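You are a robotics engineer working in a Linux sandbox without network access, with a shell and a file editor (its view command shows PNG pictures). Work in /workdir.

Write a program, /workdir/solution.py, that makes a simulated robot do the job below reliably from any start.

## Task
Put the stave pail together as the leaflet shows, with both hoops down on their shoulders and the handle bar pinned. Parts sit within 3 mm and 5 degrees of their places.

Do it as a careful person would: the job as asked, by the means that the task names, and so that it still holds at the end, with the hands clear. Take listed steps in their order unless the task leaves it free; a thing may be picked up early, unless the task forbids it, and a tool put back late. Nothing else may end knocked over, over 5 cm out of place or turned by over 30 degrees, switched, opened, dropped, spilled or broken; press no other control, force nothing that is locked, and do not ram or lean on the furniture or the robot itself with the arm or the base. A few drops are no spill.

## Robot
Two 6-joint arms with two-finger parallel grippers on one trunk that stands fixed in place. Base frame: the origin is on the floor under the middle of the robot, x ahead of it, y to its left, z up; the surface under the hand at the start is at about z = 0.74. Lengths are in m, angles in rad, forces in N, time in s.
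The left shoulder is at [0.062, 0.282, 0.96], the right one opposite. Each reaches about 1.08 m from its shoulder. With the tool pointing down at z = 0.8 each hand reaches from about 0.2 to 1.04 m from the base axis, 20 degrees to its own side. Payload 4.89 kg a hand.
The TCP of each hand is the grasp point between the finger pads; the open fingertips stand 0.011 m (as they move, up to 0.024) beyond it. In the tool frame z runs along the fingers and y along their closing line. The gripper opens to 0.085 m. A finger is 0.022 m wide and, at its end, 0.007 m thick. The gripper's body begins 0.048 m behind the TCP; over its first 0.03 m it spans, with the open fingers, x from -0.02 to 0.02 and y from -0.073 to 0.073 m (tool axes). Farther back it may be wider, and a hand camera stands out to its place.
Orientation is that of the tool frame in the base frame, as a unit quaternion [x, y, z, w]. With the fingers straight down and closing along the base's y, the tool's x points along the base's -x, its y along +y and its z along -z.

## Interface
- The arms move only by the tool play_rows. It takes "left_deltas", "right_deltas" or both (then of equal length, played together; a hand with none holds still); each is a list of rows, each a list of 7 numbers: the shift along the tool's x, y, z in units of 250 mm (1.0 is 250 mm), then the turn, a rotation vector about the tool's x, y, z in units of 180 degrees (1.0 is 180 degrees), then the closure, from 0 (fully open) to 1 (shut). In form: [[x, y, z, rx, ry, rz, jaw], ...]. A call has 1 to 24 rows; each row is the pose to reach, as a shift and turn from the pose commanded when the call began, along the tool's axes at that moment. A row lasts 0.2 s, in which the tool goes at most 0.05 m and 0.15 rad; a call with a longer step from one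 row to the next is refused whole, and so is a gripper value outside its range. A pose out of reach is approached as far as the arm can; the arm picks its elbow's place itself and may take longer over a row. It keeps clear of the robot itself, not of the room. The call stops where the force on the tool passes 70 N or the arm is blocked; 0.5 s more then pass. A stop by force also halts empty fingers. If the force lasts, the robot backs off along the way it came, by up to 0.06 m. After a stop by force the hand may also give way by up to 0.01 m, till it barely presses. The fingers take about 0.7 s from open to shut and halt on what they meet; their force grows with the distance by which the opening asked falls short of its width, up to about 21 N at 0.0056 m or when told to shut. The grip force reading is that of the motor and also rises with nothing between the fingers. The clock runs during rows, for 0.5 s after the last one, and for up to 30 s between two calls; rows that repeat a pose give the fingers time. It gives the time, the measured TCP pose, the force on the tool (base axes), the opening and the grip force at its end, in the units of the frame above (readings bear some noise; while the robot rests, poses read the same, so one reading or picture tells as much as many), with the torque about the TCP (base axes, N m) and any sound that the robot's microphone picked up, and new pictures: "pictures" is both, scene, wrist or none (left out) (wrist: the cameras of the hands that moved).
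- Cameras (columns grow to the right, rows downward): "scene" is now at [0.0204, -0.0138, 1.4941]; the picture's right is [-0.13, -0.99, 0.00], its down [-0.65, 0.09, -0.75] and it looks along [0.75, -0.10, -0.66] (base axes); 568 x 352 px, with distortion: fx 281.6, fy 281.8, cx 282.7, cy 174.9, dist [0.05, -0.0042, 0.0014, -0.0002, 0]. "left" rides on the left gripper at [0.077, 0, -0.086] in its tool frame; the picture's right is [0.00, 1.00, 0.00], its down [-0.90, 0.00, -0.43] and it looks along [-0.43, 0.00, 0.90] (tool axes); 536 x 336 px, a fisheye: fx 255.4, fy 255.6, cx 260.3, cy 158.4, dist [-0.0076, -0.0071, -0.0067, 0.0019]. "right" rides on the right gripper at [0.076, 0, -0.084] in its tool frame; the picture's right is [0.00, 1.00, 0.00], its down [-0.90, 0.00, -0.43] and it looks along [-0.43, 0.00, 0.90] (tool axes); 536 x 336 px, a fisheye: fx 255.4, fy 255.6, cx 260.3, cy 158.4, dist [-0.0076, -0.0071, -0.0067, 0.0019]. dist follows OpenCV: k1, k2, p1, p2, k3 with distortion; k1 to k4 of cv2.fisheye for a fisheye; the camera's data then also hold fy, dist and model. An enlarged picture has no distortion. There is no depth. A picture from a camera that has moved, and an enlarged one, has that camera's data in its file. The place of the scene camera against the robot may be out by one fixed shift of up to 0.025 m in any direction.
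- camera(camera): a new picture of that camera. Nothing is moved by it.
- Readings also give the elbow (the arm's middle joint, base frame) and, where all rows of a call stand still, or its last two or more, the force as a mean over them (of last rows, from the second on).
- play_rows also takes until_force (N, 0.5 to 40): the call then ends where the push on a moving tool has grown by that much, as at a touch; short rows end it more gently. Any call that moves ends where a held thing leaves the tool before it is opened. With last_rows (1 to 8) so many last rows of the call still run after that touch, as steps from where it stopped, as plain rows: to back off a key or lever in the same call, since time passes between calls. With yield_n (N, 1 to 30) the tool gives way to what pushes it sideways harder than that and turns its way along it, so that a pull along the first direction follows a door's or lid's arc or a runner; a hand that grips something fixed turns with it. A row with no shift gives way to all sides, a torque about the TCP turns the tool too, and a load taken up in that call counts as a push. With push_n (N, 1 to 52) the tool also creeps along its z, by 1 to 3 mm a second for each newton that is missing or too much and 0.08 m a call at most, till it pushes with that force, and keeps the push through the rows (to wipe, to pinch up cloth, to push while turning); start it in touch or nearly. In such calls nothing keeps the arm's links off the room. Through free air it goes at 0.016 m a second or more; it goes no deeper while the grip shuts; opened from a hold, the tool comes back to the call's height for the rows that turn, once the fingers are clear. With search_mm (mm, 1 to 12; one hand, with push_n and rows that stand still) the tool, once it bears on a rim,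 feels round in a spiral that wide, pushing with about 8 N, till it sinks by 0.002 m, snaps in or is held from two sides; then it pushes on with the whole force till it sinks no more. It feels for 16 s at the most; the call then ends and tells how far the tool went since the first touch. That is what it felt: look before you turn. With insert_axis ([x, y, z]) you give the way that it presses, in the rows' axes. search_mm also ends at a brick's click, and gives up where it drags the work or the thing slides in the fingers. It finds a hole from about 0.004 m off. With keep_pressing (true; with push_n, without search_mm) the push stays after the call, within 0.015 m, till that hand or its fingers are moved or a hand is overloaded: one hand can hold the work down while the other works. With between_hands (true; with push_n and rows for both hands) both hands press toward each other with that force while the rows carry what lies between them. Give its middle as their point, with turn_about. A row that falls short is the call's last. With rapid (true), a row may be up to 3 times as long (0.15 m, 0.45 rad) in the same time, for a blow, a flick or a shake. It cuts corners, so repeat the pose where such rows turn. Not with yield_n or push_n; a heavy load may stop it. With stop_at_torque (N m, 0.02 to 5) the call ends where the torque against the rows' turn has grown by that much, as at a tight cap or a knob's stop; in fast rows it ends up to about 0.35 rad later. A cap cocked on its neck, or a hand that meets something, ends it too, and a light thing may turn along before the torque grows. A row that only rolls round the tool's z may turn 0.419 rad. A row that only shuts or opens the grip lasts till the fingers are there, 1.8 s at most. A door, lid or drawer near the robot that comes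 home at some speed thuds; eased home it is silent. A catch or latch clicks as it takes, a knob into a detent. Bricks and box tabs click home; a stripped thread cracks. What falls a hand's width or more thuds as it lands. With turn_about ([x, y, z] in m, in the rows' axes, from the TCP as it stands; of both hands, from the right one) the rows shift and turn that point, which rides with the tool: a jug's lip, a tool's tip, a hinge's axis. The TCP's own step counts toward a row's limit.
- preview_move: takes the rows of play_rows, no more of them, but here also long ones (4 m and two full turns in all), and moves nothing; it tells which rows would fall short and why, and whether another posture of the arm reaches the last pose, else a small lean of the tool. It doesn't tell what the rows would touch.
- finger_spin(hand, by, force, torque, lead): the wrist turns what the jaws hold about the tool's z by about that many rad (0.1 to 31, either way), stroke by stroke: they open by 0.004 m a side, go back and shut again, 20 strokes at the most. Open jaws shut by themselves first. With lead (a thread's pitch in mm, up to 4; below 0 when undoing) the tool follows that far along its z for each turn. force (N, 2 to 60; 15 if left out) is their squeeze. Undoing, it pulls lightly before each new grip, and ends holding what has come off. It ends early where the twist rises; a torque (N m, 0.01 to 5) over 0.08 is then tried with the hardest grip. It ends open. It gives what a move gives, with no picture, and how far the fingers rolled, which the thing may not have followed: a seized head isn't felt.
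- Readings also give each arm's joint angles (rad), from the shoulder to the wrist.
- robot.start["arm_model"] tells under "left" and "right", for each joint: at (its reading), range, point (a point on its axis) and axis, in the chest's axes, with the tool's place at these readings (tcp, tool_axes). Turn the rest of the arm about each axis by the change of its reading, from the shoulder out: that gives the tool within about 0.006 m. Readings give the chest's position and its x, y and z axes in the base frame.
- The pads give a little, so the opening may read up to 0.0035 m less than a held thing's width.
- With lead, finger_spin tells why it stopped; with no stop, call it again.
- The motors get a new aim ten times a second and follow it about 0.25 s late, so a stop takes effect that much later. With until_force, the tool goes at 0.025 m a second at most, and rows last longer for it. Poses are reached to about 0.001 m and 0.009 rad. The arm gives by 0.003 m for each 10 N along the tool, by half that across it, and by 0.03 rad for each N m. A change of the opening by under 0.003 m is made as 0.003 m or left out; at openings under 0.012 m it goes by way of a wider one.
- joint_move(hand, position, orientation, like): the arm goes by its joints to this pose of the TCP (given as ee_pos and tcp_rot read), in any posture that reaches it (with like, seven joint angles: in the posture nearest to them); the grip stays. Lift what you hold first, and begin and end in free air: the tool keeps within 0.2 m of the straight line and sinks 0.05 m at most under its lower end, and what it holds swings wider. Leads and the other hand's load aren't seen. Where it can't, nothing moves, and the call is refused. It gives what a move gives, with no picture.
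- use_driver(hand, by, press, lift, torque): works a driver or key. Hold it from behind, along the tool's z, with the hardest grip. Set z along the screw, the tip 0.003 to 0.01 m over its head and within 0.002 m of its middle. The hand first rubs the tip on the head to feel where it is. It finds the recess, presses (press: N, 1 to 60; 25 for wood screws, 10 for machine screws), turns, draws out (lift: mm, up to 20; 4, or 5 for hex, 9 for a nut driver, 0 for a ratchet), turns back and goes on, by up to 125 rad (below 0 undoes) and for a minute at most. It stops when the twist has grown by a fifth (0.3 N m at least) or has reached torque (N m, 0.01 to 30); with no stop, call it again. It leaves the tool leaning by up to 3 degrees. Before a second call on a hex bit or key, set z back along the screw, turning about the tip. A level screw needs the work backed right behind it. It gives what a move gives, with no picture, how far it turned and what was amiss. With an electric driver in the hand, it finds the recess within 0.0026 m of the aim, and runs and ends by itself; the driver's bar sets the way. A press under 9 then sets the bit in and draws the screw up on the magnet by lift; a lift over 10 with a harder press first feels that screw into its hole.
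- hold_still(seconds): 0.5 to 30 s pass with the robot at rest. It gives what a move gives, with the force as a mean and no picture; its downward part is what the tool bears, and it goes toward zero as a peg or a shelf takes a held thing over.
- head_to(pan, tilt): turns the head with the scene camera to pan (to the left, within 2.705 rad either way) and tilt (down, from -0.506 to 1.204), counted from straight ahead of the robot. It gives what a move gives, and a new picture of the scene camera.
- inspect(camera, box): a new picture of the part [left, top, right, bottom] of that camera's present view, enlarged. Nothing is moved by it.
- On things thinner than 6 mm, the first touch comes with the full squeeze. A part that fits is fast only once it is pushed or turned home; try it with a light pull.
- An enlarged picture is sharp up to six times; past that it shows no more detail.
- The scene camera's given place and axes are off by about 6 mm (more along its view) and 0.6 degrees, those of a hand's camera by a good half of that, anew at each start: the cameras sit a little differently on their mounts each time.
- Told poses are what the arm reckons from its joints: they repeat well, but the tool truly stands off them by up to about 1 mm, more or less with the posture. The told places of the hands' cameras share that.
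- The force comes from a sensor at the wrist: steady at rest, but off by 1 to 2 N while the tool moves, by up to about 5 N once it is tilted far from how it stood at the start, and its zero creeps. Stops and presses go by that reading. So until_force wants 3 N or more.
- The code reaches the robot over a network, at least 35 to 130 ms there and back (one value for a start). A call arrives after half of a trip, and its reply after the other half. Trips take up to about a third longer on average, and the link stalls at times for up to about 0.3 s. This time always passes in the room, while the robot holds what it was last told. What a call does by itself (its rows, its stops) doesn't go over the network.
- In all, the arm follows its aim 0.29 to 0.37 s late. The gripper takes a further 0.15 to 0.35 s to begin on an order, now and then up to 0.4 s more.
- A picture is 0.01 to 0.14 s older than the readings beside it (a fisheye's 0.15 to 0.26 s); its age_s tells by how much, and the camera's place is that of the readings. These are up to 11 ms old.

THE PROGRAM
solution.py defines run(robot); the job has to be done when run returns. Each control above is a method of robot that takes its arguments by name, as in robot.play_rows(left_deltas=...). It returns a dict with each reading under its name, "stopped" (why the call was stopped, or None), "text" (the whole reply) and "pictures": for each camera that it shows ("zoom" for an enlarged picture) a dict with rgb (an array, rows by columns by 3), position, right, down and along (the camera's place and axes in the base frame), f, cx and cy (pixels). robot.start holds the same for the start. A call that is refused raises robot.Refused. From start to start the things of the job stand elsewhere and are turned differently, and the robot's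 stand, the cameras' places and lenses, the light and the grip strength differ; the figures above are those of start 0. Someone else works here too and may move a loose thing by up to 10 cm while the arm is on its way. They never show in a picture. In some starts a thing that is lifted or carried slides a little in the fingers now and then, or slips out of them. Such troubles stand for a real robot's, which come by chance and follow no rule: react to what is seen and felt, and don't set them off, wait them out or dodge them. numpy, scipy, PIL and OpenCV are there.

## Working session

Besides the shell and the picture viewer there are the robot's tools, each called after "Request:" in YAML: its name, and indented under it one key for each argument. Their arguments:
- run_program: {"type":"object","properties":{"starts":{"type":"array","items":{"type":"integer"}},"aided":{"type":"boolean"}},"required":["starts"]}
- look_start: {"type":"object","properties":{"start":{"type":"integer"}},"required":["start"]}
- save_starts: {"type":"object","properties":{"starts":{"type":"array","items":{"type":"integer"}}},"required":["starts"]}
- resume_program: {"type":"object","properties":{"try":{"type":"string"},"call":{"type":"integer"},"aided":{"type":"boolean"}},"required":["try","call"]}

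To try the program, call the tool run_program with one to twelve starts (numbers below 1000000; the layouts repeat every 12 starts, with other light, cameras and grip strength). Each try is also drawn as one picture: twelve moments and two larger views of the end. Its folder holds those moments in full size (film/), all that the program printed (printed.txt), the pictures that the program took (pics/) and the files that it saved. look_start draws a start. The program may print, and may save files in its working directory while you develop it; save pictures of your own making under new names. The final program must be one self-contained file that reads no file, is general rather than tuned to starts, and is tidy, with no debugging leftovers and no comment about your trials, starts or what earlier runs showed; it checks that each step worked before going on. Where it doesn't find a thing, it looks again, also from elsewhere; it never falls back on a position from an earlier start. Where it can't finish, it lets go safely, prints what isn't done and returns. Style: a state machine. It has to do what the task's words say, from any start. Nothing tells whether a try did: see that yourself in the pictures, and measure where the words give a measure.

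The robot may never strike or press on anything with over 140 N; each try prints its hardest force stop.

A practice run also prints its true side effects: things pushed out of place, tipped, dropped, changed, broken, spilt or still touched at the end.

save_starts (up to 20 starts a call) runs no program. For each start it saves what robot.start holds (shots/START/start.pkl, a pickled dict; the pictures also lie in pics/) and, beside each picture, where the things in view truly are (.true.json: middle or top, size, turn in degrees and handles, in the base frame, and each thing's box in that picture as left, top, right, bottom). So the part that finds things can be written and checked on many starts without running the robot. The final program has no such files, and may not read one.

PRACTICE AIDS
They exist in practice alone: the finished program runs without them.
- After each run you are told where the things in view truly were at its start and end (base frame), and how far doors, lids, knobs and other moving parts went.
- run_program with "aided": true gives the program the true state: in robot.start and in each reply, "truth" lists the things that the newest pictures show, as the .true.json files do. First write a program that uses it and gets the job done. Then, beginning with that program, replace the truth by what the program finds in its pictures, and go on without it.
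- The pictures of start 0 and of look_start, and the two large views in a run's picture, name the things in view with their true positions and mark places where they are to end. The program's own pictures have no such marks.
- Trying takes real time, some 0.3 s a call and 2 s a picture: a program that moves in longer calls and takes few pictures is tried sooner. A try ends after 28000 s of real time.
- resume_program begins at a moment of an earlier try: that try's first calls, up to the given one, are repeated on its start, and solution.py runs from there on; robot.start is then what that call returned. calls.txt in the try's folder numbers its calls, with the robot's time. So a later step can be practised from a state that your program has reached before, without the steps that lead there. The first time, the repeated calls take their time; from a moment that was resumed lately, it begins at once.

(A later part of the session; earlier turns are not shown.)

View /workdir/runs/068_start127/film.png

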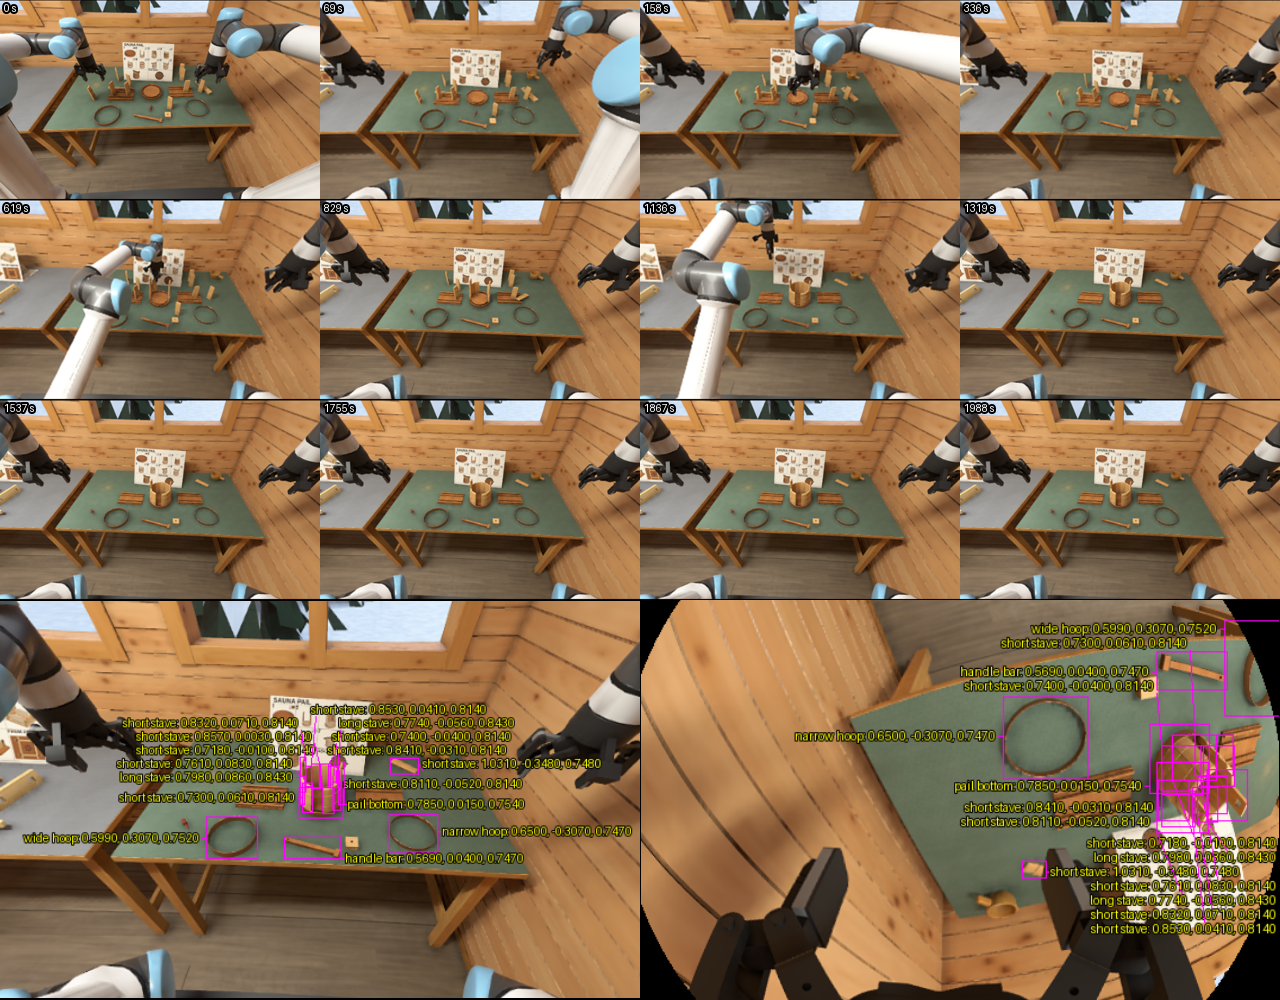

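```bash
cd /workdir && wc -l src/*.py && cat src/f_*.py
```

```text
   170 src/a_geom.py
    97 src/b_camera.py
   324 src/c_shapes.py
   278 src/d_fit.py
   354 src/e_motion.py
   532 src/f_grasp.py
   501 src/g_find.py
   802 src/h_job.py
  3058 total
from e_motion import *  # dev

# ------------------------------------------------------------------- grasps

class Grasp:
    """The tool's pose in a part's frame. With a `final` grasp the part can be put in its place."""

    def __init__(self, tip, along, closing, width, cost, final):
        self.T = pose(tip - along * fingertip(width), np.column_stack([np.cross(closing, along), closing, along]))
        self.width, self.cost, self.final = width, cost, final


def both_ways(tip, along, closing, width, cost, final=False):
    return [Grasp(np.asarray(tip, float), along, side * closing, width, cost, final) for side in (1, -1)]


def degrees(*angles):
    return [math.radians(a) * side for a in angles for side in ((1, -1) if a else (1,))]


BALANCE = {kind: 0.455 * length for kind, length in STAVE_LENGTH.items()}


def width_grasps(kind):
    """From edge to edge of a stave: square to its faces, or aslant for a stave that lies rolled."""
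    grasps = []
    for z in np.array([8, 22, 55, 70, 100, 130, 165] if kind == "long" else [8, 20, 30, 55, 65, 108]) * MM:
        outline = stave_outline(STAVE_RADII[np.searchsorted(SHOULDERS, z)])
        corner, offset = outline[outline[:, 0].argmax()], 12 * abs(z - BALANCE[kind])
        for face, lean in itertools.product((1, -1), degrees(0, 15, 30, 45)):
            for deep in np.array([10, 7, 4.5, 2.5] + [0.8, -1.5] * (face > 0)) * MM:
                tip = [0, corner[1] + face * (deep - 11 * MM * abs(math.sin(lean))), z]
                cost = offset + lean ** 2 + 150 * max(7 * MM - deep, 0)
                grasps += both_ways(tip, face * EY * math.cos(lean) + EZ * math.sin(lean), EX, 2 * corner[0], cost)
        for roll, deep in itertools.product(degrees(15, 30), np.array([7.5, 6, 4.5, 3.3]) * MM):
            closing, outward, _ = rot(roll * EZ).T
            across, out = outline @ closing[:2], outline[:5] @ outward[:2]
            tip = (across.min() + across.max()) / 2 * closing + (out.min() - deep) * outward + z * EZ
            cost = offset + 2 * abs(roll) + 150 * (7.5 * MM - deep)
            grasps += both_ways(tip, -outward, closing, np.ptp(across), cost)
    return grasps


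def stave_grasps(kind):
    top, long = STAVE_LENGTH[kind], kind == "long"
    thick = STAVE_RADII - APOTHEM
    grasps = width_grasps(kind)
    for tilt in degrees(0, 15, 30, 45, 60, 75, 90):
        along = np.array([math.sin(tilt), 0, -math.cos(tilt)])
        reach = (15 if long else 13 - 3 * abs(math.sin(2 * tilt))) * MM
        for aside in np.array([0, 4, -4, 8, -8]) * MM:
            centre = np.array([aside, thick[2] / 2, top - (22 if long else 14) * MM])
            grasps += both_ways(centre + reach * along, along, EY, thick[2], 1.2 * tilt ** 2 + 50 * abs(aside), True)
    for lean in degrees(0, 15, 30, 45):
        along = np.array([0, math.sin(lean), -math.cos(lean)])
        grasps += both_ways([0, 5 * MM, top - 12 * MM] + 10 * MM * along, along, EX, 38 * MM, 1 + lean ** 2)
    for lean in degrees(0, 15, 30, 45, 60, 90, 120, 135, 150, 165) + [math.pi]:
        along = np.array([math.cos(lean), 0, math.sin(lean)])
        for section, z in enumerate(np.array([20, 65, 106][:2 + long]) * MM):
            for deep in np.array([12, 4, -4]) * MM:
                if math.sin(lean) > -0.8 and (abs(math.sin(lean)) < 0.6 or section == 0):
                    cost = 12 * abs(z - BALANCE[kind]) + 50 * (12 * MM - deep)
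                    grasps += both_ways([0, thick[section] / 2, z] + deep * along, along, EY, thick[section], cost)
    return grasps


def crown_grasps(kind):
    """Shallow grasps on the top of a stave that stands in the pail."""
    thick, grasps = STAVE_RADII[2] - APOTHEM, []
    for tilt in degrees(0, 15, 30):
        along = np.array([math.sin(tilt), 0, -math.cos(tilt)])
        tip = [0, thick / 2, STAVE_LENGTH[kind] - 10.5 * MM + 9 * MM * abs(math.sin(tilt))]
        grasps += both_ways(tip, along, EY, thick, 4 * tilt ** 2)
    return grasps


def brace_grasps():
    """Across the top of a long stave in the pail, clear of the bar and of a hand on the bar's head."""
    grasps = []
    for lean in degrees(20, 30, 45):
        along, across = np.array([[0, math.sin(lean), -math.cos(lean)], [0, math.cos(lean), math.sin(lean)]])
        corner = STAVE_LENGTH["long"] * EZ + np.array([0, 11, -18] if lean > 0 else [0, 18, -24]) * MM
        grasps += both_ways(corner - 11 * MM * across, along, EX, 38 * MM, 0.0)
    return grasps


PINCH = {"wide": 11 * MM, "narrow": 9 * MM}


def rim_grasps(radius, height, depth, faces):
    grasps = []
    for out in map(heading, np.arange(24) * math.pi / 12):
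        for face in faces:
            for tilt in degrees(0, 20):
                along = -face * EZ * math.cos(tilt) + np.cross(EZ, out) * math.sin(tilt)
                z = height / 2 + face * (height / 2 - depth + 11 * MM * abs(math.sin(tilt)))
                grasps += both_ways((radius - MM) * out + z * EZ, along, out, 2 * MM, 8 * tilt ** 2, True)
    return grasps


def bar_grasps():
    grasps = []
    for face in (1, -1):
        for tilt in np.radians([0, 10, 20, 30]):
            along = np.array([math.sin(tilt), 0, -face * math.cos(tilt)])
            z = -face * (4.7 * MM - 11 * MM * math.sin(tilt))
            x = BAR_NECK - 3.5 * MM - 11 * MM * math.cos(tilt)
            grasps += both_ways([x, 0, z], along, EY, 30 * MM, 5 * tilt ** 2, True)
    for closing, down in ((EY, EZ), (EY, -EZ), (EZ, EY), (EZ, -EY)):
        for tilt in degrees(0, 30):
            for x in (0.0, -0.03, 0.03, 0.06):
                tip = x * EX + (4.5 * MM - 11 * MM * abs(math.sin(tilt))) * down
                grasps += both_ways(tip, down * math.cos(tilt) + EX * math.sin(tilt), closing, BAR_SIDE,
                                    10 * abs(x) + tilt ** 2)
    return grasps


def pin_grasps():
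    grasps = []
    for out in map(heading, np.arange(24) * math.pi / 12):
        closing = np.cross(EZ, out)
        grasps += both_ways((PIN_SHAFT + 15 * MM) * EZ, -EZ, closing, 2 * PIN_HEAD_R, 0.0, True)
        for tilt, deep in itertools.product(np.radians([35, 45, 55, 65, 75]), (5.2 * MM, 4 * MM)):
            tip = (11 * MM * math.cos(tilt) - deep) * out + (PIN_SHAFT + 3 * MM + 11 * MM * math.sin(tilt)) * EZ
            grasps += both_ways(tip, -out * math.sin(tilt) - EZ * math.cos(tilt), closing, 2 * PIN_HEAD_R,
                                300 * (5.2 * MM - deep), True)
    return grasps


GRASPS = {kind: stave_grasps(kind) for kind in STAVE_LENGTH}
GRASPS.update({kind: rim_grasps(*HOOPS[kind], PINCH[kind], (1, -1)) for kind in HOOPS})
GRASPS.update(bottom=rim_grasps(RIM, RIM_TOP, 8 * MM, (1,)), bar=bar_grasps(), pin=pin_grasps())


# ------------------------------------------------------------------ planning

class Seat:
    """A place for a part and the poses by which it gets there from free air.

    `helper` is the hold that the other hand has to take, `sight` are points on lines of sight that should stay free.
    """

    def __init__(self, name, way, cost=0.0, helper=None, sight=None):
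        self.name, self.way, self.cost, self.helper, self.sight = name, np.array(way), cost, helper, sight

    def hidden_by(self, arm, q, width):
        if self.sight is None:
            return False
        T, links = arm.kin.forward(q)
        beside = np.linalg.norm(self.sight[:, None] - arm_balls(links)[0], axis=2) - 1.15 * BALL_RADII
        return min(beside.min(), gripper_gaps(apply(inv(T[0]), self.sight), width).min()) < 0


class Choice:
    def __init__(self, cost, **fields):
        self.cost = cost
        self.__dict__.update(fields)


def cheapest(options, examine, bound=math.inf, patience=40):
    """The best choice among (least cost, option) pairs, which `examine` turns into a choice or into None."""
    best = None
    for floor, option in sorted(options, key=lambda pair: pair[0]):
        patience -= best is not None
        if floor >= bound or patience < 0:
            break
        choice = examine(option)
        if choice and floor + choice.cost < bound:
            best = choice
            bound = best.cost = floor + choice.cost
    return best


def tightness(clearance):
    """What a small clearance costs."""
    return math.inf if clearance < 1.2 * MM else max(0.0, 7 * MM - clearance) ** 2 / (3 * MM) ** 2


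def strain(q):
    """What awkward postures cost: a nearly straight elbow, a wrist near its limits."""
    over = lambda value, limit: np.maximum(value - limit, 0)
    return (3 * over(-q[..., 2], -0.5) + over(np.abs(q[..., 4] - math.pi / 2), 0.5) + 0.04 * np.abs(q[..., 5])
            + 2 * over(np.abs(q[..., 5]), 2.8) + over(np.abs(q[..., 1] + q[..., 2] - q[..., 3]), 0.8))


def backed(T, distance):
    return T @ pose(-distance * EZ)


def covered(space, thing):
    """Whether something lies on the thing."""
    near = space.points[space.tree.query_ball_point(thing.middle, thing.shape.radius + 0.03)]
    near = near[near[:, 2] > thing.skin[:, 2].min() + 0.008]
    lifted = [thing.shape.depths(apply(inv(shifted(thing.T, up * EZ)), near)).min(1) for up in (0, 0.006, 0.014, 0.03)]
    return ((np.min(lifted[1:], 0) < -2.5 * MM) & (lifted[0] > -1.5 * MM)).sum() > 5


def pick_options(world, arm, thing, grasps):
    """The grasps that the arm reaches from above, with what they cost."""
    if not grasps:
        return []
    T = thing.T @ np.reshape([g.T for g in grasps], (-1, 4, 4))
    q, ok = arm.kin.inverse(T)
    ok &= (T[:, 2, 2] < -0.3) & arm.kin.inverse(backed(T, 0.05))[1] & arm.kin.inverse(pose(0.03 * EZ) @ T)[1]
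    pads = np.array([[11 * MM, g.width / 2 + 11 * MM, fingertip(g.width + 8 * MM)] for g in grasps])
    ok &= T[:, 2, 3] - (np.abs(T[:, 2, :3]) * pads).sum(1) > world.table_z
    cost = strain(q) + 1.5 * (1 + T[:, 2, 2]) + sum(2.0 * (np.abs(T - miss).max((1, 2)) < 0.2) for miss in thing.misses)
    return [(cost[k] + grasps[k].cost, grasps[k]) for k in np.nonzero(ok)[0]]


def examine_pick(space, arm, thing, grasp):
    T = thing.T @ grasp.T
    corners = apply(T, np.vstack([gripper_corners(grasp.width + play) for play in (0, 8 * MM)]))
    if space.world.room_gaps(corners).min() < 1.0 * MM:
        return None
    closed = min(space.hand_gap(T, grasp.width, 7 * MM), space.hand_gap(shifted(T, 0.025 * EZ), grasp.width, 7 * MM))
    if closed < 1.2 * MM or space.arm_gaps(arm.kin, arm.joints(T), OPEN)[0] < 0.012:
        return None

    def examine(play):
        gaps = [space.hand_gap(backed(T, back), grasp.width + play, 7 * MM) for back in (0, 0.02, 0.05)]
        if space.world.room_gaps(apply(T, gripper_corners(grasp.width + play))).min() < 1.3 * MM:
            return None
        return Choice(tightness(min(closed, *gaps)), action="pick", arm=arm, thing=thing, grasp=grasp,
                      opening=grasp.width + play)

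    return cheapest([(0.0, 20 * MM), (0.3, 13 * MM), (1.5, 8 * MM)], examine)


class Stance:
    """An arm imagined at a pose."""

    def __init__(self, arm, T, width):
        self.arm, self.T, self.width = arm, T, width
        self.balls = arm_balls(arm.kin.forward(arm.joints(T))[1])[0]
        self.space = Space(World(), beside=self)

    def leaves_room(self, arm, T, width, least=3 * MM):
        return (arm is not self.arm and self.space.arm_gaps(arm.kin, arm.joints(T), width)[0] > 0.015
                and self.space.hand_gap(T, width) > least and self.space.hand_gap(backed(T, 0.04), width) > 2 * least)


def plan_holds(world, arms, thing, grasps):
    """All ways to take hold of a thing where it stands, best first."""
    space, holds = Space(world, [thing] + [arm.load for arm in arms]), []
    for arm in arms:
        for cost, grasp in pick_options(world, arm, thing, grasps):
            hold = examine_pick(space, arm, thing, grasp)
            if hold and hold.cost < math.inf:
                hold.cost += cost
                hold.stance = Stance(arm, thing.T @ grasp.T, grasp.width)
                holds.append(hold)
    return sorted(holds, key=lambda hold: hold.cost)


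RELEASE = 9 * MM


def plan_seat(space, arm, shape, grip, width, seats, slack=0.0):
    """The best seat for a part that is held with the tool pose `grip` in its frame. `slack` eases the margins."""
    def examine(seat):
        tools = seat.way @ grip
        if seat.helper and not all(seat.helper.stance.leaves_room(arm, T, width, 3 * MM - slack) for T in tools[::-1]):
            return None
        if space.load_gap(shape, seat.way[0]) < 6 * MM - slack:
            return None
        if space.arm_gaps(arm.kin, arm.kin.inverse(tools)[0], width).min() < 0.012 - slack:
            return None
        gaps = [space.hand_gap(T, width, 7 * MM) for T in tools[:-1]]
        gaps += [space.hand_gap(backed(tools[-1], back), width + RELEASE, 7 * MM) for back in (0, 0.03)]
        gaps.append(space.world.room_gaps(apply(tools[-1], gripper_corners(width))).min() + 4 * MM)
        return Choice(tightness(min(gaps) + slack / 2) / 2, seat=seat)

    options = []
    ends = np.array([[seat.way[0] @ grip, seat.way[-1] @ grip, backed(seat.way[-1] @ grip, 0.04)] for seat in seats])
    q, ok = arm.kin.inverse(ends, LEAST_BEND - 40 * slack)
    for seat, rows, fine in zip(seats, q.reshape(-1, 3, 6), ok.reshape(-1, 3)):
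        if fine.all() and np.ptp(rows, axis=0).max() < 1.0:
            options.append((seat.cost + strain(rows).max() + 4.0 * seat.hidden_by(arm, rows[0], width), seat))
    return cheapest(options, examine, patience=8)


def hands_apart(giving, taking):
    """The least clearance between two grippers on one part, as the second comes and the first leaves."""
    near = gripper_skin(round(giving.width / MM) + 10)
    gaps = [gripper_gaps(apply(inv(backed(taking.T, a)) @ backed(giving.T, b), near[::3]), taking.width + 20 * MM).min()
            for a, b in ((0, 0), (0.04, 0), (0, 0.04))]
    return min(gaps)


def takers(space, arm, thing, seats):
    """The final grasps with which the arm could seat the thing, best first."""
    found = []
    for grasp in sorted((g for g in GRASPS[thing.kind] if g.final), key=lambda g: g.cost):
        if len(found) >= 12:
            break
        seating = plan_seat(space, arm, thing.shape, grasp.T, grasp.width, seats)
        if seating:
            found.append((grasp.cost + seating.cost, grasp))
    return sorted(found, key=lambda pair: pair[0])


RELAY = 4.0


def plan_fetch(world, arms, things, seats):
    """The best thing to take next, with which arm and grasp, be it straight to a seat or by way of the other hand."""
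    best = None
    spaces = {thing: Space(world, [thing]) for thing in things}
    things = [thing for thing in things if not covered(spaces[thing], thing)]
    for relay, thing, arm in itertools.product((False, True), things, arms):
        space, bound = spaces[thing], best.cost if best else math.inf
        least = min(seat.cost for seat in seats)
        floor = relay * RELAY + least
        options = pick_options(world, arm, thing, [g for g in GRASPS[thing.kind] if g.final != relay])
        options = [(cost + floor, grasp) for cost, grasp in options if cost + floor < bound]
        seconds = takers(space, arms[1 - arms.index(arm)], thing, seats) if relay and options else []

        def examine(grasp):
            pick = examine_pick(space, arm, thing, grasp)
            if pick and relay:
                rest = next((cost for cost, second in seconds if hands_apart(grasp, second) > 8 * MM), math.inf)
            else:
                seating = pick and plan_seat(space, arm, thing.shape, grasp.T, grasp.width, seats)
                rest = seating.cost if seating else math.inf
            if pick:
                pick.cost += rest - least
            return pick

        if seconds or not relay:
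            best = cheapest(options, examine, bound) or best
    return best


def plan_relay(world, giver, taker, seats, places):
    """Where the giver should hold out its load, and how the taker should grasp it."""
    thing = giver.load
    space = Space(world, [thing])
    giving = Choice(0, T=inv(giver.grip), width=giver.width)
    turns = Rotation.random(1500, random_state=0).as_matrix()
    held = np.array([[pose(place - R @ thing.shape.middle, R) for R in turns] for place in places]).reshape(-1, 4, 4)

    def postures(arm, T):
        q, ok = arm.kin.inverse(T)
        return q, np.where(ok & arm.kin.inverse(backed(T, 0.07))[1], strain(q) + 2 * (1 + T[:, 2, 2]) ** 2, math.inf)

    giver_q, giver_cost = postures(giver, held @ giving.T)
    giver_cost += 0.1 * np.abs(giver_q - giver.joints(giver.T)).sum(1)
    giver_cost += 10 * np.repeat(world.exposure(places), len(turns))
    carried = apply(giver.grip, thing.shape.sparse)

    def examine(grasp):
        apart = hands_apart(giving, grasp)
        taker_q, taker_cost = postures(taker, held @ grasp.T)
        total = giver_cost + taker_cost
        for k in np.argsort(total)[:40 * (apart > 5 * MM)]:
            if (total[k] < math.inf and space.gaps(giver.kin, giver_q[k], OPEN, carried)[0] >= MARGIN
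                    and space.gaps(taker.kin, taker_q[k], OPEN)[0] >= MARGIN):
                stance = Stance(giver, held[k] @ giving.T, giver.width)
                if stance.leaves_room(taker, held[k] @ grasp.T, grasp.width):
                    return Choice(total[k] + tightness(apart / 2), held=held[k], grasp=grasp)
        return None

    return cheapest(takers(space, taker, thing, seats), examine, patience=5)


UPSIDES = {"short": [EZ, EY, -EY], "long": [EZ, EY, -EY], "bar": [EZ, -EZ, EY, -EY], "wide": [EZ, -EZ],
           "narrow": [EZ, -EZ], "bottom": [EZ], "pin": [heading(k * math.pi / 12) for k in range(24)]}


def upside(kind, tool):
    """Of the sides that a part can rest with upward, the one toward a tool with this pose in the part's frame."""
    return min(UPSIDES[kind], key=lambda up: up @ tool[:3, 2])


def plan_lift(world, arms, things):
    """The best grasp on any of the things that is only to be set down elsewhere."""
    best = None
    for thing in things:
        space = Space(world, [thing])
        grasps = [g for g in GRASPS[thing.kind] if upside(thing.kind, g.T) @ g.T[:3, 2] < -0.55]
        for arm in [] if covered(space, thing) else arms:
            examine = functools.partial(examine_pick, space, arm, thing)
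            best = cheapest(pick_options(world, arm, thing, grasps), examine, best.cost if best else math.inf) or best
    return best


def plan_parking(world, arm, avoid):
    """The tool's pose at which its load comes to rest in the open, well away from the point to avoid."""
    thing, space = arm.load, Space(world, [arm.load])
    up = upside(thing.kind, inv(arm.grip))
    tool = pose(R=frame(up, np.roll(up, 1) + 0.1).T) @ pose(-thing.shape.middle) @ inv(arm.grip)
    load = apply(arm.grip, thing.shape.sparse)
    lowest = apply(tool, np.vstack([load, *gripper_corners(arm.width)]))[:, 2].min()
    spots = layers((lattice(world.table + [[0.13], [-0.13]], 0.03), world.table_z))
    room = space.near(spots + 0.02 * EZ, 0.2) - np.linalg.norm(apply(tool, load)[:, :2], axis=1).max()
    reach = np.linalg.norm((spots - arm.base)[:, :2], axis=1)
    costs = (30 * np.maximum(0.08 - room, 0) + 20 * np.maximum(0.28 - np.linalg.norm(spots - avoid, axis=1), 0)
             + 10 * np.maximum(reach - 0.66, 0) + np.linalg.norm(spots - thing.middle, axis=1))
    T = np.array([pose(spot - lowest * EZ, rot(k * math.pi / 4 * EZ)) @ tool for spot in spots for k in range(8)])
    q, ok = arm.kin.inverse(T)
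    ok &= arm.kin.inverse(pose(0.14 * EZ) @ T)[1]
    costs = np.repeat(costs, 8) + 2 * strain(q)

    def examine(T):
        above = arm.kin.inverse([shifted(T, up * EZ) for up in (0.02, 0.06)])[0]
        free = space.gaps(arm.kin, above, arm.width + 0.02, load)[0].min() > 0.012
        free = free and min(space.hand_gap(T, OPEN), space.load_gap(thing.shape, T @ arm.grip)) > 0.012
        return Choice(0, T=T) if free else None

    return cheapest(zip(costs[ok], T[ok]), examine)


def laid_flat(world, thing):
    """The pose of a lying thing once it has nothing under it but the table."""
    up = thing.T[:3, :3] @ upside(thing.kind, inv(thing.T) @ pose(R=DOWN))
    flat = centred(thing.kind, thing.middle, rot(math.acos(min(up[2], 1)) * unit(np.cross(up, EZ))) @ thing.T[:3, :3])
    return shifted(flat.T, (world.table_z - flat.skin[:, 2].min()) * EZ)


def plan_drag(world, arms, thing):
    """A press with the shut fingers, and a pull, that bring a lying thing to where it can be lifted."""
    space, flat, axis = Space(world, [thing]), laid_flat(world, thing), thing.T[:3, :3] @ thing.shape.axis
    if thing.kind not in SLENDER or abs(axis[2]) > 0.4:
        return None
    near = space.points[space.tree.query_ball_point(thing.middle, 0.22)]
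    overlap = lambda shift: (thing.shape.depths(apply(inv(shifted(thing.T, shift)), near)).min(1) < -MM).sum()
    bearing, at_first = math.atan2(axis[1], axis[0]), overlap(0 * EZ)

    def press(T, along, R):
        spot = pose(apply(T, thing.shape.middle + along * thing.shape.axis), R)
        skin = apply(T, thing.shape.skin)
        under = np.all(np.abs(apply(inv(spot), skin)[:, :2]) < [12 * MM, 8 * MM], 1)
        return pose([*spot[:2, 3], skin[under, 2].max(initial=world.table_z) + fingertip(0.0)], R)

    @functools.lru_cache(maxsize=None)
    def outcome(a, length):
        end = shifted(flat, length * heading(a))
        free = all(overlap(d * heading(a)) <= at_first + 4 for d in np.arange(0.006, length, 0.006))
        free = free and space.load_gap(thing.shape, end) > 6 * MM
        return free and plan_lift(world.changed([thing]), arms, [thing.at(end)])

    def examine(option):
        arm, along, R, a, length = option
        T, shift = press(thing.T, along, R), length * heading(a)
        poses = [shifted(T, up * EZ) for up in (0.05, 0.02, 0)]
        poses += [shifted(press(flat, along, R), t * shift) for t in (0.6, 1)]
        if not outcome(a, length) or not arm.reaches(poses):
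            return None
        if space.arm_gaps(arm.kin, arm.kin.inverse(poses)[0], 0.0).min() < 0.012:
            return None
        clearance = min(space.hand_gap(T, 0.0, 7 * MM) for T in poses + [shifted(T, t * shift) for t in (0.15, 0.35)])
        return Choice(tightness(clearance) + outcome(a, length).cost, action="drag", arm=arm, thing=thing, T=T,
                      lowest=min(T[2, 3], poses[-1][2, 3]) - 6 * MM, shift=shift)

    futile = [unit(shift) for middle, shift in world.drags if np.linalg.norm(middle - thing.middle) < 8 * MM]
    options = []
    for arm, along, k in itertools.product(arms, np.array([0, 0.3, -0.3, 0.6, -0.6]) * thing.shape.radius, range(4)):
        R = rot((bearing + k * math.pi / 2) * EZ) @ DOWN
        posture = strain(arm.joints(pose(thing.middle, R))) + 0.5 * (k % 2)
        for a, length in itertools.product(np.arange(12) * math.pi / 6, (0.04, 0.07, 0.11)):
            cost = posture + 10 * length + abs(along) * (5 + 60 * abs(math.sin(a)))
            cost += sum(4 * max(tried @ heading(bearing + a), 0) ** 4 for tried in futile)
            options.append((cost, (arm, along, R, bearing + a, length)))
    return cheapest(options, examine, patience=60)


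def slides_freely(space, thing, shift):
    least = min(space.load_gap(thing.shape, thing.T), 8 * MM)
    return all(space.load_gap(thing.shape, shifted(thing.T, t * shift)) >= least for t in (0.25, 0.5, 0.75, 1))


def plan_draw(world, arms, ring, shift):
    """A pinch on the rim of the bottom or of a hoop, by which it can be drawn along the table."""
    space = Space(world, [ring])
    leading = [g for g in GRASPS[ring.kind] if unit((ring.T @ g.T)[:2, 3] - ring.middle[:2]) @ unit(shift[:2]) > 0.7]
    for hold in plan_holds(world, arms, ring, leading):
        way = [shifted(hold.stance.T, t * shift) for t in (0.25, 0.5, 0.75, 1)]
        if hold.arm.reaches(way) and min(space.hand_gap(T, 0.015) for T in way) > 4 * MM:
            hold.action, hold.opening, hold.shift = "draw", 11 * MM, shift
            return hold
    return None


def first(plans):
    return next(filter(None, plans), None)


def plan_removal(world, arms, crowd, thing):
    """A way to draw a hoop out from under a thing, or else to lift or drag one of the crowd round it."""
    def draws(hoop):
        space, away = Space(world, [hoop, thing]), math.atan2(*(hoop.middle - thing.middle)[1::-1])
        shifts = [length * heading(away + a) for length in (0.07, 0.05, 0.03) for a in degrees(0, 20, 40)]
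        on_table = lambda point: np.all((point[:2] > world.table[0] + 0.05) & (point[:2] < world.table[1] - 0.05))
        return (plan_draw(world, arms, hoop, shift) for shift in shifts
                if on_table(hoop.middle + shift) and slides_freely(space, hoop, shift))

    under = [t for t in crowd if t.kind in HOOPS and cKDTree(t.skin).query(thing.skin)[0].min() < 6 * MM]
    return (first(plan for hoop in under for plan in draws(hoop)) or plan_lift(world, arms, crowd)
            or first(plan_drag(world, arms, t) for t in crowd))


def plan_clearing(world, arms, things, loose):
    """The first step toward getting one of the things into the open: on the thing itself, or on what is in its way."""
    def by(planner, thing):
        beside = cKDTree(thing.skin)
        crowd = [t for t in loose if t is not thing and beside.query(t.skin[::5])[0].min() < 0.08]
        plan = planner(world, arms, thing)
        if plan or not crowd or not planner(world.changed(crowd), arms, thing):
            return plan
        needed = [t for t in crowd if not planner(world.changed(set(crowd) - {t}), arms, thing)]
        return plan_removal(world, arms, needed, thing) or plan_removal(world, arms, crowd, thing)

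    lift = lambda world, arms, thing: plan_lift(world, arms, [thing])
    indirect = (by(planner, thing) for planner in (lift, plan_drag) for thing in things)
    return plan_lift(world, arms, things) or first(indirect)


FARTHEST = 0.845


def plan_site(world, arms, bottom):
    """The shift that brings the bottom to where both hands reach all round it."""
    space = Space(world, world.of_kind(*GRASPS))

    def cost(shift):
        reach = max(np.linalg.norm((bottom.middle + shift - arm.base)[:2]) for arm in arms)
        return 4 * max(reach - FARTHEST, 0) + np.linalg.norm(shift) + 0.03 * shift.any()

    lengths = (0, 0.03, 0.045, 0.06, 0.08, 0.1, 0.125, 0.15)
    shifts = [length * heading(a) for length in lengths for a in np.radians(range(120, 241, 15))]
    return next(shift for shift in sorted(shifts, key=cost) if slides_freely(space, bottom, shift))
```

```bash
cd /workdir && sed -n 312,495p src/h_job.py
```

```text
        views, others = self.look(arm, thing.skin[::20]), [t for t in world.things if t is not thing]
        spread = np.minimum(LYING, freedom(world, thing))
        adjust([Unknown([thing], spread)], views, others, camera="jitter")
        other_way = right_way_round(world, thing, views, others)
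        if gap(other_way.T, thing.T)[1] > 1 or freedom(world, other_way) == FLAT != freedom(world, thing):
            thing.T, thing.score = other_way.T, other_way.score
        if thing.score < SEEN:
            raise Trouble(f"the {NAMES[thing.kind]} is not where it should be")
        if thing.kind in ("bar", "pin"):
            fit_lengthwise(thing, views, others, spread)

    def held(self, arm):
        return Unknown([arm.load], IN_HAND, arm.T @ pose(0.01 * EZ))

    def find_load(self, arm, views):
        """Find how the load lies in the hand, even if it has turned or slid there. Tells whether it is seen."""
        load, pads = arm.load, arm.T @ pose(0.01 * EZ)
        guesses = [load.at(load.T)]
        slips = [pose(z * EZ, rot(turn * EY)) for z in (0, 0.008) for turn in degrees(0, 7, 17, 32, 52)]
        slips += [turned(turn * axis) for axis in (EX, EZ) for turn in (0.3, -0.3)]
        others = [t for t in self.world.things if t is not load]
        if fit(guesses[0], views, others, COARSE[1:], IN_HAND, pads) < SURE + 0.1:
            guesses += [load.at(pads @ slip @ inv(pads) @ load.T) for slip in slips]
            for guess in guesses[1:]:
                fit(guess, views, others, COARSE, IN_HAND, pads)
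        best = max(guesses, key=lambda guess: guess.score * guess.visible / (guess.visible + 20))
        if best.score > 0.3:
            load.T = best.T
            if load.kind in ("bar", "pin"):
                fit_lengthwise(load, views, others, IN_HAND, pads)
            arm.grip = inv(arm.T) @ load.T
        return best.score > 0.3

    def measure_load(self, arm, with_pail=False):
        """Find how the load lies in the hand, and where the pail stands against it."""
        load, pail = arm.load, self.pail
        if with_pail:
            views = self.look(arm, np.vstack([load.skin[::20], pail.landmarks(load.kind)]), pail.points)
        else:
            views = self.look(arm, load.skin[::20])
        seen = self.find_load(arm, views)
        if with_pail:
            adjust([Unknown(pail.members, NUDGED)], views, self.world.things, (6, 4, 2.5))
        adjust([self.held(arm)] + (pail.unknowns if with_pail else []), views, self.world.things, FINE, "jitter")
        arm.grip = inv(arm.T) @ load.T
        if load.visible > 20 and not (seen and load.score > SEEN):
            raise Trouble(f"the {NAMES[load.kind]} is not seen in the hand")
        if with_pail and borne_out(pail.members) < FAINT:
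            raise Trouble("the pail is not where it should be")

    def measure_bar(self):
        """Find the held bar, the stave that the other hand braces, and the rest of the pail."""
        arm, stave = self.arm, self.rig.other(self.arm).load
        views = self.look(arm, np.vstack([arm.load.skin[::20], stave.skin[::40]]), self.pail.points)
        if not self.find_load(arm, views):
            raise Trouble("the handle bar is not seen in the hand")
        rest = [t for t in self.pail.members if t is not stave]
        unknowns = [self.held(arm), Unknown([stave], LEANING, stave.T), Unknown(rest, NUDGED)]
        adjust(unknowns, views, self.world.things, FINE, "jitter")
        for hand in self.rig.arms:
            hand.grip = inv(hand.T) @ hand.load.T

    def is_down(self):
        load = self.arm.load
        off = load.middle - apply(self.pail.place(self.slot), load.shape.middle)
        return off[2] < 2.5 * MM and np.linalg.norm(off) < 5 * MM

    def measure_pail(self, views):
        """Find the pail, and then each of its parts by itself."""
        pail, things = self.pail, self.world.things
        adjust([Unknown(pail.members, NUDGED)], views, things, COARSE[1:], "jitter")
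        if borne_out(pail.members) < FAINT:
            raise Trouble("the pail is not where it should be")
        for slot, stave in pail.staves.items():
            tries = []
            for lean in (0, 0.03, 0.06, 0.09, -0.02):
                stave.T = pail.place(slot) @ turned(lean * EX)
                tries.append((fit(stave, views, things, FINE, LEANING, stave.T) - 2 * abs(lean), stave.T))
            stave.T = max(tries, key=lambda pair: pair[0])[1]
        for hoop in pail.hoops.values():
            hoop.T = pail.place(hoop.kind)
            if fit(hoop, views, things, FINE, RESTING) < SURE:
                caught = hoop_on(pail.bottom, hoop.kind, views, [t for t in things if t is not hoop])
                hoop.T = caught.T if caught.score > hoop.score + 0.1 else hoop.T
        if "bar" in pail.parts:
            fit_lengthwise(pail.parts["bar"], views, things, FREE)
        if "pin" in pail.parts:
            pin = pail.parts["pin"]
            pin.T = shifted(pin.T, (pail.place("pin") - pin.T)[:3, 3] * [1, 1, 0])
        unknowns = [Unknown([t], LEANING, t.T) for t in pail.staves.values()]
        unknowns += [Unknown([t], RESTING if t.kind in HOOPS else FREE)
                     for t in pail.parts.values() if t.kind not in STAVE_LENGTH]
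        adjust(unknowns + [Unknown([pail.bottom], FIXED)], views, things, FINE[1:], "jitter")

    # ---- planning

    def loose(self, *kinds):
        return [t for t in self.world.of_kind(*kinds) if t not in self.pail.members]

    def seats(self):
        kind, free = self.pail.next_step()
        seats = self.pail.seats(kind, free)
        if kind == "bar":
            holds = plan_holds(self.world, self.rig.arms, self.pail.parts[0], brace_grasps())
            seats = [Seat(kind, seat.way, hold.cost, hold) for seat in seats for hold in holds]
        if kind == "pin":
            eye, hole = self.rig.lens("scene").pose[:3, 3], apply(self.pail.place("pin"), PIN_SHAFT * EZ)
            sight = np.vstack([np.linspace(hole + up * EZ, eye, 150) for up in (0.0, 0.03)])
            seats = [Seat(kind, seat.way, sight=sight) for seat in seats]
        return seats

    def clearing(self, planner, *what):
        """The state that begins what the planner proposes for making room, or None."""
        plan = self.clearings < CLEARINGS and planner(self.world, self.rig.arms, *what)
        if not plan:
            return None
        self.plan, self.clearings = plan, self.clearings + 1
        return getattr(self, plan.action)

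    def set_aside(self, things):
        """The state that begins to get one of the things into the open, or None."""
        self.after_parking = self.clear_site
        return self.clearing(plan_clearing, things, self.loose(*GRASPS))

    def mending(self):
        """The state that puts right a fitted part which is off its place, or None."""
        pail = self.pail
        self.slot = max(pail.staves, key=pail.stray, default=None)
        if pail.staves and pail.stray(self.slot) > (ASTRAY if pail.between_steps else ASKEW):
            return self.spread if self.slot in LONG_SLOTS and pail.hoops else self.straighten
        self.slot = max(pail.hoops, key=pail.stray, default=None)
        if pail.hoops and pail.stray(self.slot) > ASKEW:
            return self.press_hoop
        self.slot = LONG_SLOTS[0]
        if "bar" in pail.parts and pail.stray("bar") > SLID:
            return self.slide_bar if pail.shortfall(pail.parts["bar"]) > BAR_PLAY else self.spread
        return None

    # ---- states

    def survey(self):
        rig, world = self.rig, self.world
        if self.setbacks > SETBACKS:
            return self.finish
        if world.things:
            self.go_home()
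        else:
            rig.aim_head(0.8 * EX + world.table_z * EZ)
            world.table = find_table(list(rig.lenses.values()), world.table_z)
        views = []
        for aside in (0.0, -0.05):
            views += self.tour(aside)
            if not world.things:
                world.table = find_table(views, world.table_z)
            survey = Survey(world, views, self.pail.members if self.pail else ())
            survey.update()
            if not survey.missing(*GRASPS):
                break
        if survey.missing("bottom"):
            raise Trouble("the pail's bottom is not found")
        bottom = world.of_kind("bottom")[0]
        if not self.pail or self.pail.bottom is not bottom:
            self.pail = Pail(bottom)
        self.pail.take_stock(world)
        offsets = 0.018 * np.array([0 * EX, EX, -EX, EY, -EY])
        place_camera(world, [rig.aim_head(bottom.middle)], (30, 20, 12, 8, 5, 4), offsets)
        tiles = [bottom.middle + cuboid((-0.15, 0.15), (y - 0.12, y + 0.12), (0, 0.15)) for y in (-0.25, 0, 0.25)]
        place_camera(world, [view for tile in tiles for view in rig.zoom("scene", tile)], (5, 3, 2, 1.5))
        return self.clear_site

    def clear_site(self):
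        """Parts go aside that lie where the pail is to stand, or that it would hem in."""
        world, arms, pail = self.world, self.rig.arms, self.pail
        shift = np.zeros(3) if pail.parts else plan_site(world, arms, pail.bottom)
        parts = self.loose(*GRASPS)
        for part in parts:
            skin = part.skin - pail.bottom.T[:3, 3]
            distance = np.min([np.linalg.norm((skin - t * shift)[:, :2], axis=1) for t in np.linspace(0, 1, 5)], 0)
            in_the_way = (distance < RIM + 0.008).any() if shift.any() else (distance[skin[:, 2] > RIM_TOP] < RIM).any()
            if not in_the_way and distance.min() < RIM + 0.08:
                now = plan_lift(world.changed(parts), arms, [part])
                later = plan_lift(pail.imagined(world, shift, part.kind), arms, [part])
                in_the_way = not later or (now and later.cost > now.cost + 3)
            state = in_the_way and self.set_aside([part])
```

```bash
cd /workdir && grep -n -i "stopped\|left the tool" runs/068_start127/calls.txt | cut -c1-220; head -3 runs/068_start127/calls.txt | cut -c1-300; ls dev
```

```text
1 1.1 s head_to
2 1.2 s camera
3 3.2 s play_rows
__pycache__
barend.py
built_036.py
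built_038.py
built_043.py
built_050.py
built_053.py
built_057.py
built_059.py
built_068.py
cal007.pkl
cal007b.pkl
cal007c.pkl
chk.py
colstat.py
common.py
devrun.py
drophoop.py
dry.py
dry2.py
dryall
ed.py
ends.py
ev.py
evall
explore_lib.py
eye.py
found0.pkl
found1.pkl
found10.pkl
found11.pkl
found2.pkl
found3.pkl
found4.pkl
found5.pkl
found6.pkl
found7.pkl
found8.pkl
found9.pkl
fresh.py
judge.py
leafpose.py
lg
oracle10.pkl
oracle10.py
pat.py
pinhist.py
queue.json
raw.py
rect.py
reg.py
regall
regress.py
res.npy
s121.pkl
sheet.py
show.py
sm
spoilbar.py
t1.py
t10.py
t11.py
t12.py
t13.py
t14.py
t15.py
t16.py
t17.py
t18.py
t19.py
t2.py
t20.py
t21.py
t22.py
t23.py
t24.py
t25.py
t26.py
t3.py
t30.py
t31.py
t32.py
t33.py
t34.py
t35.py
t36.py
t37.py
t38.py
t4.py
t40.py
t5.py
t50.py
t51.py
t52.py
t6.py
t60.py
t61.py
t62.py
t63.py
t64.py
t65.py
t66.py
t67.py
t7.py
t8.py
t9.py
top.py
tp.py
truth0.pkl
truth1.pkl
truth10.pkl
truth11.pkl
truth2.pkl
truth3.pkl
truth4.pkl
truth5.pkl
truth6.pkl
truth7.pkl
truth8.pkl
truth9.pkl
unaided.py
yawchk.py
zs.py
```

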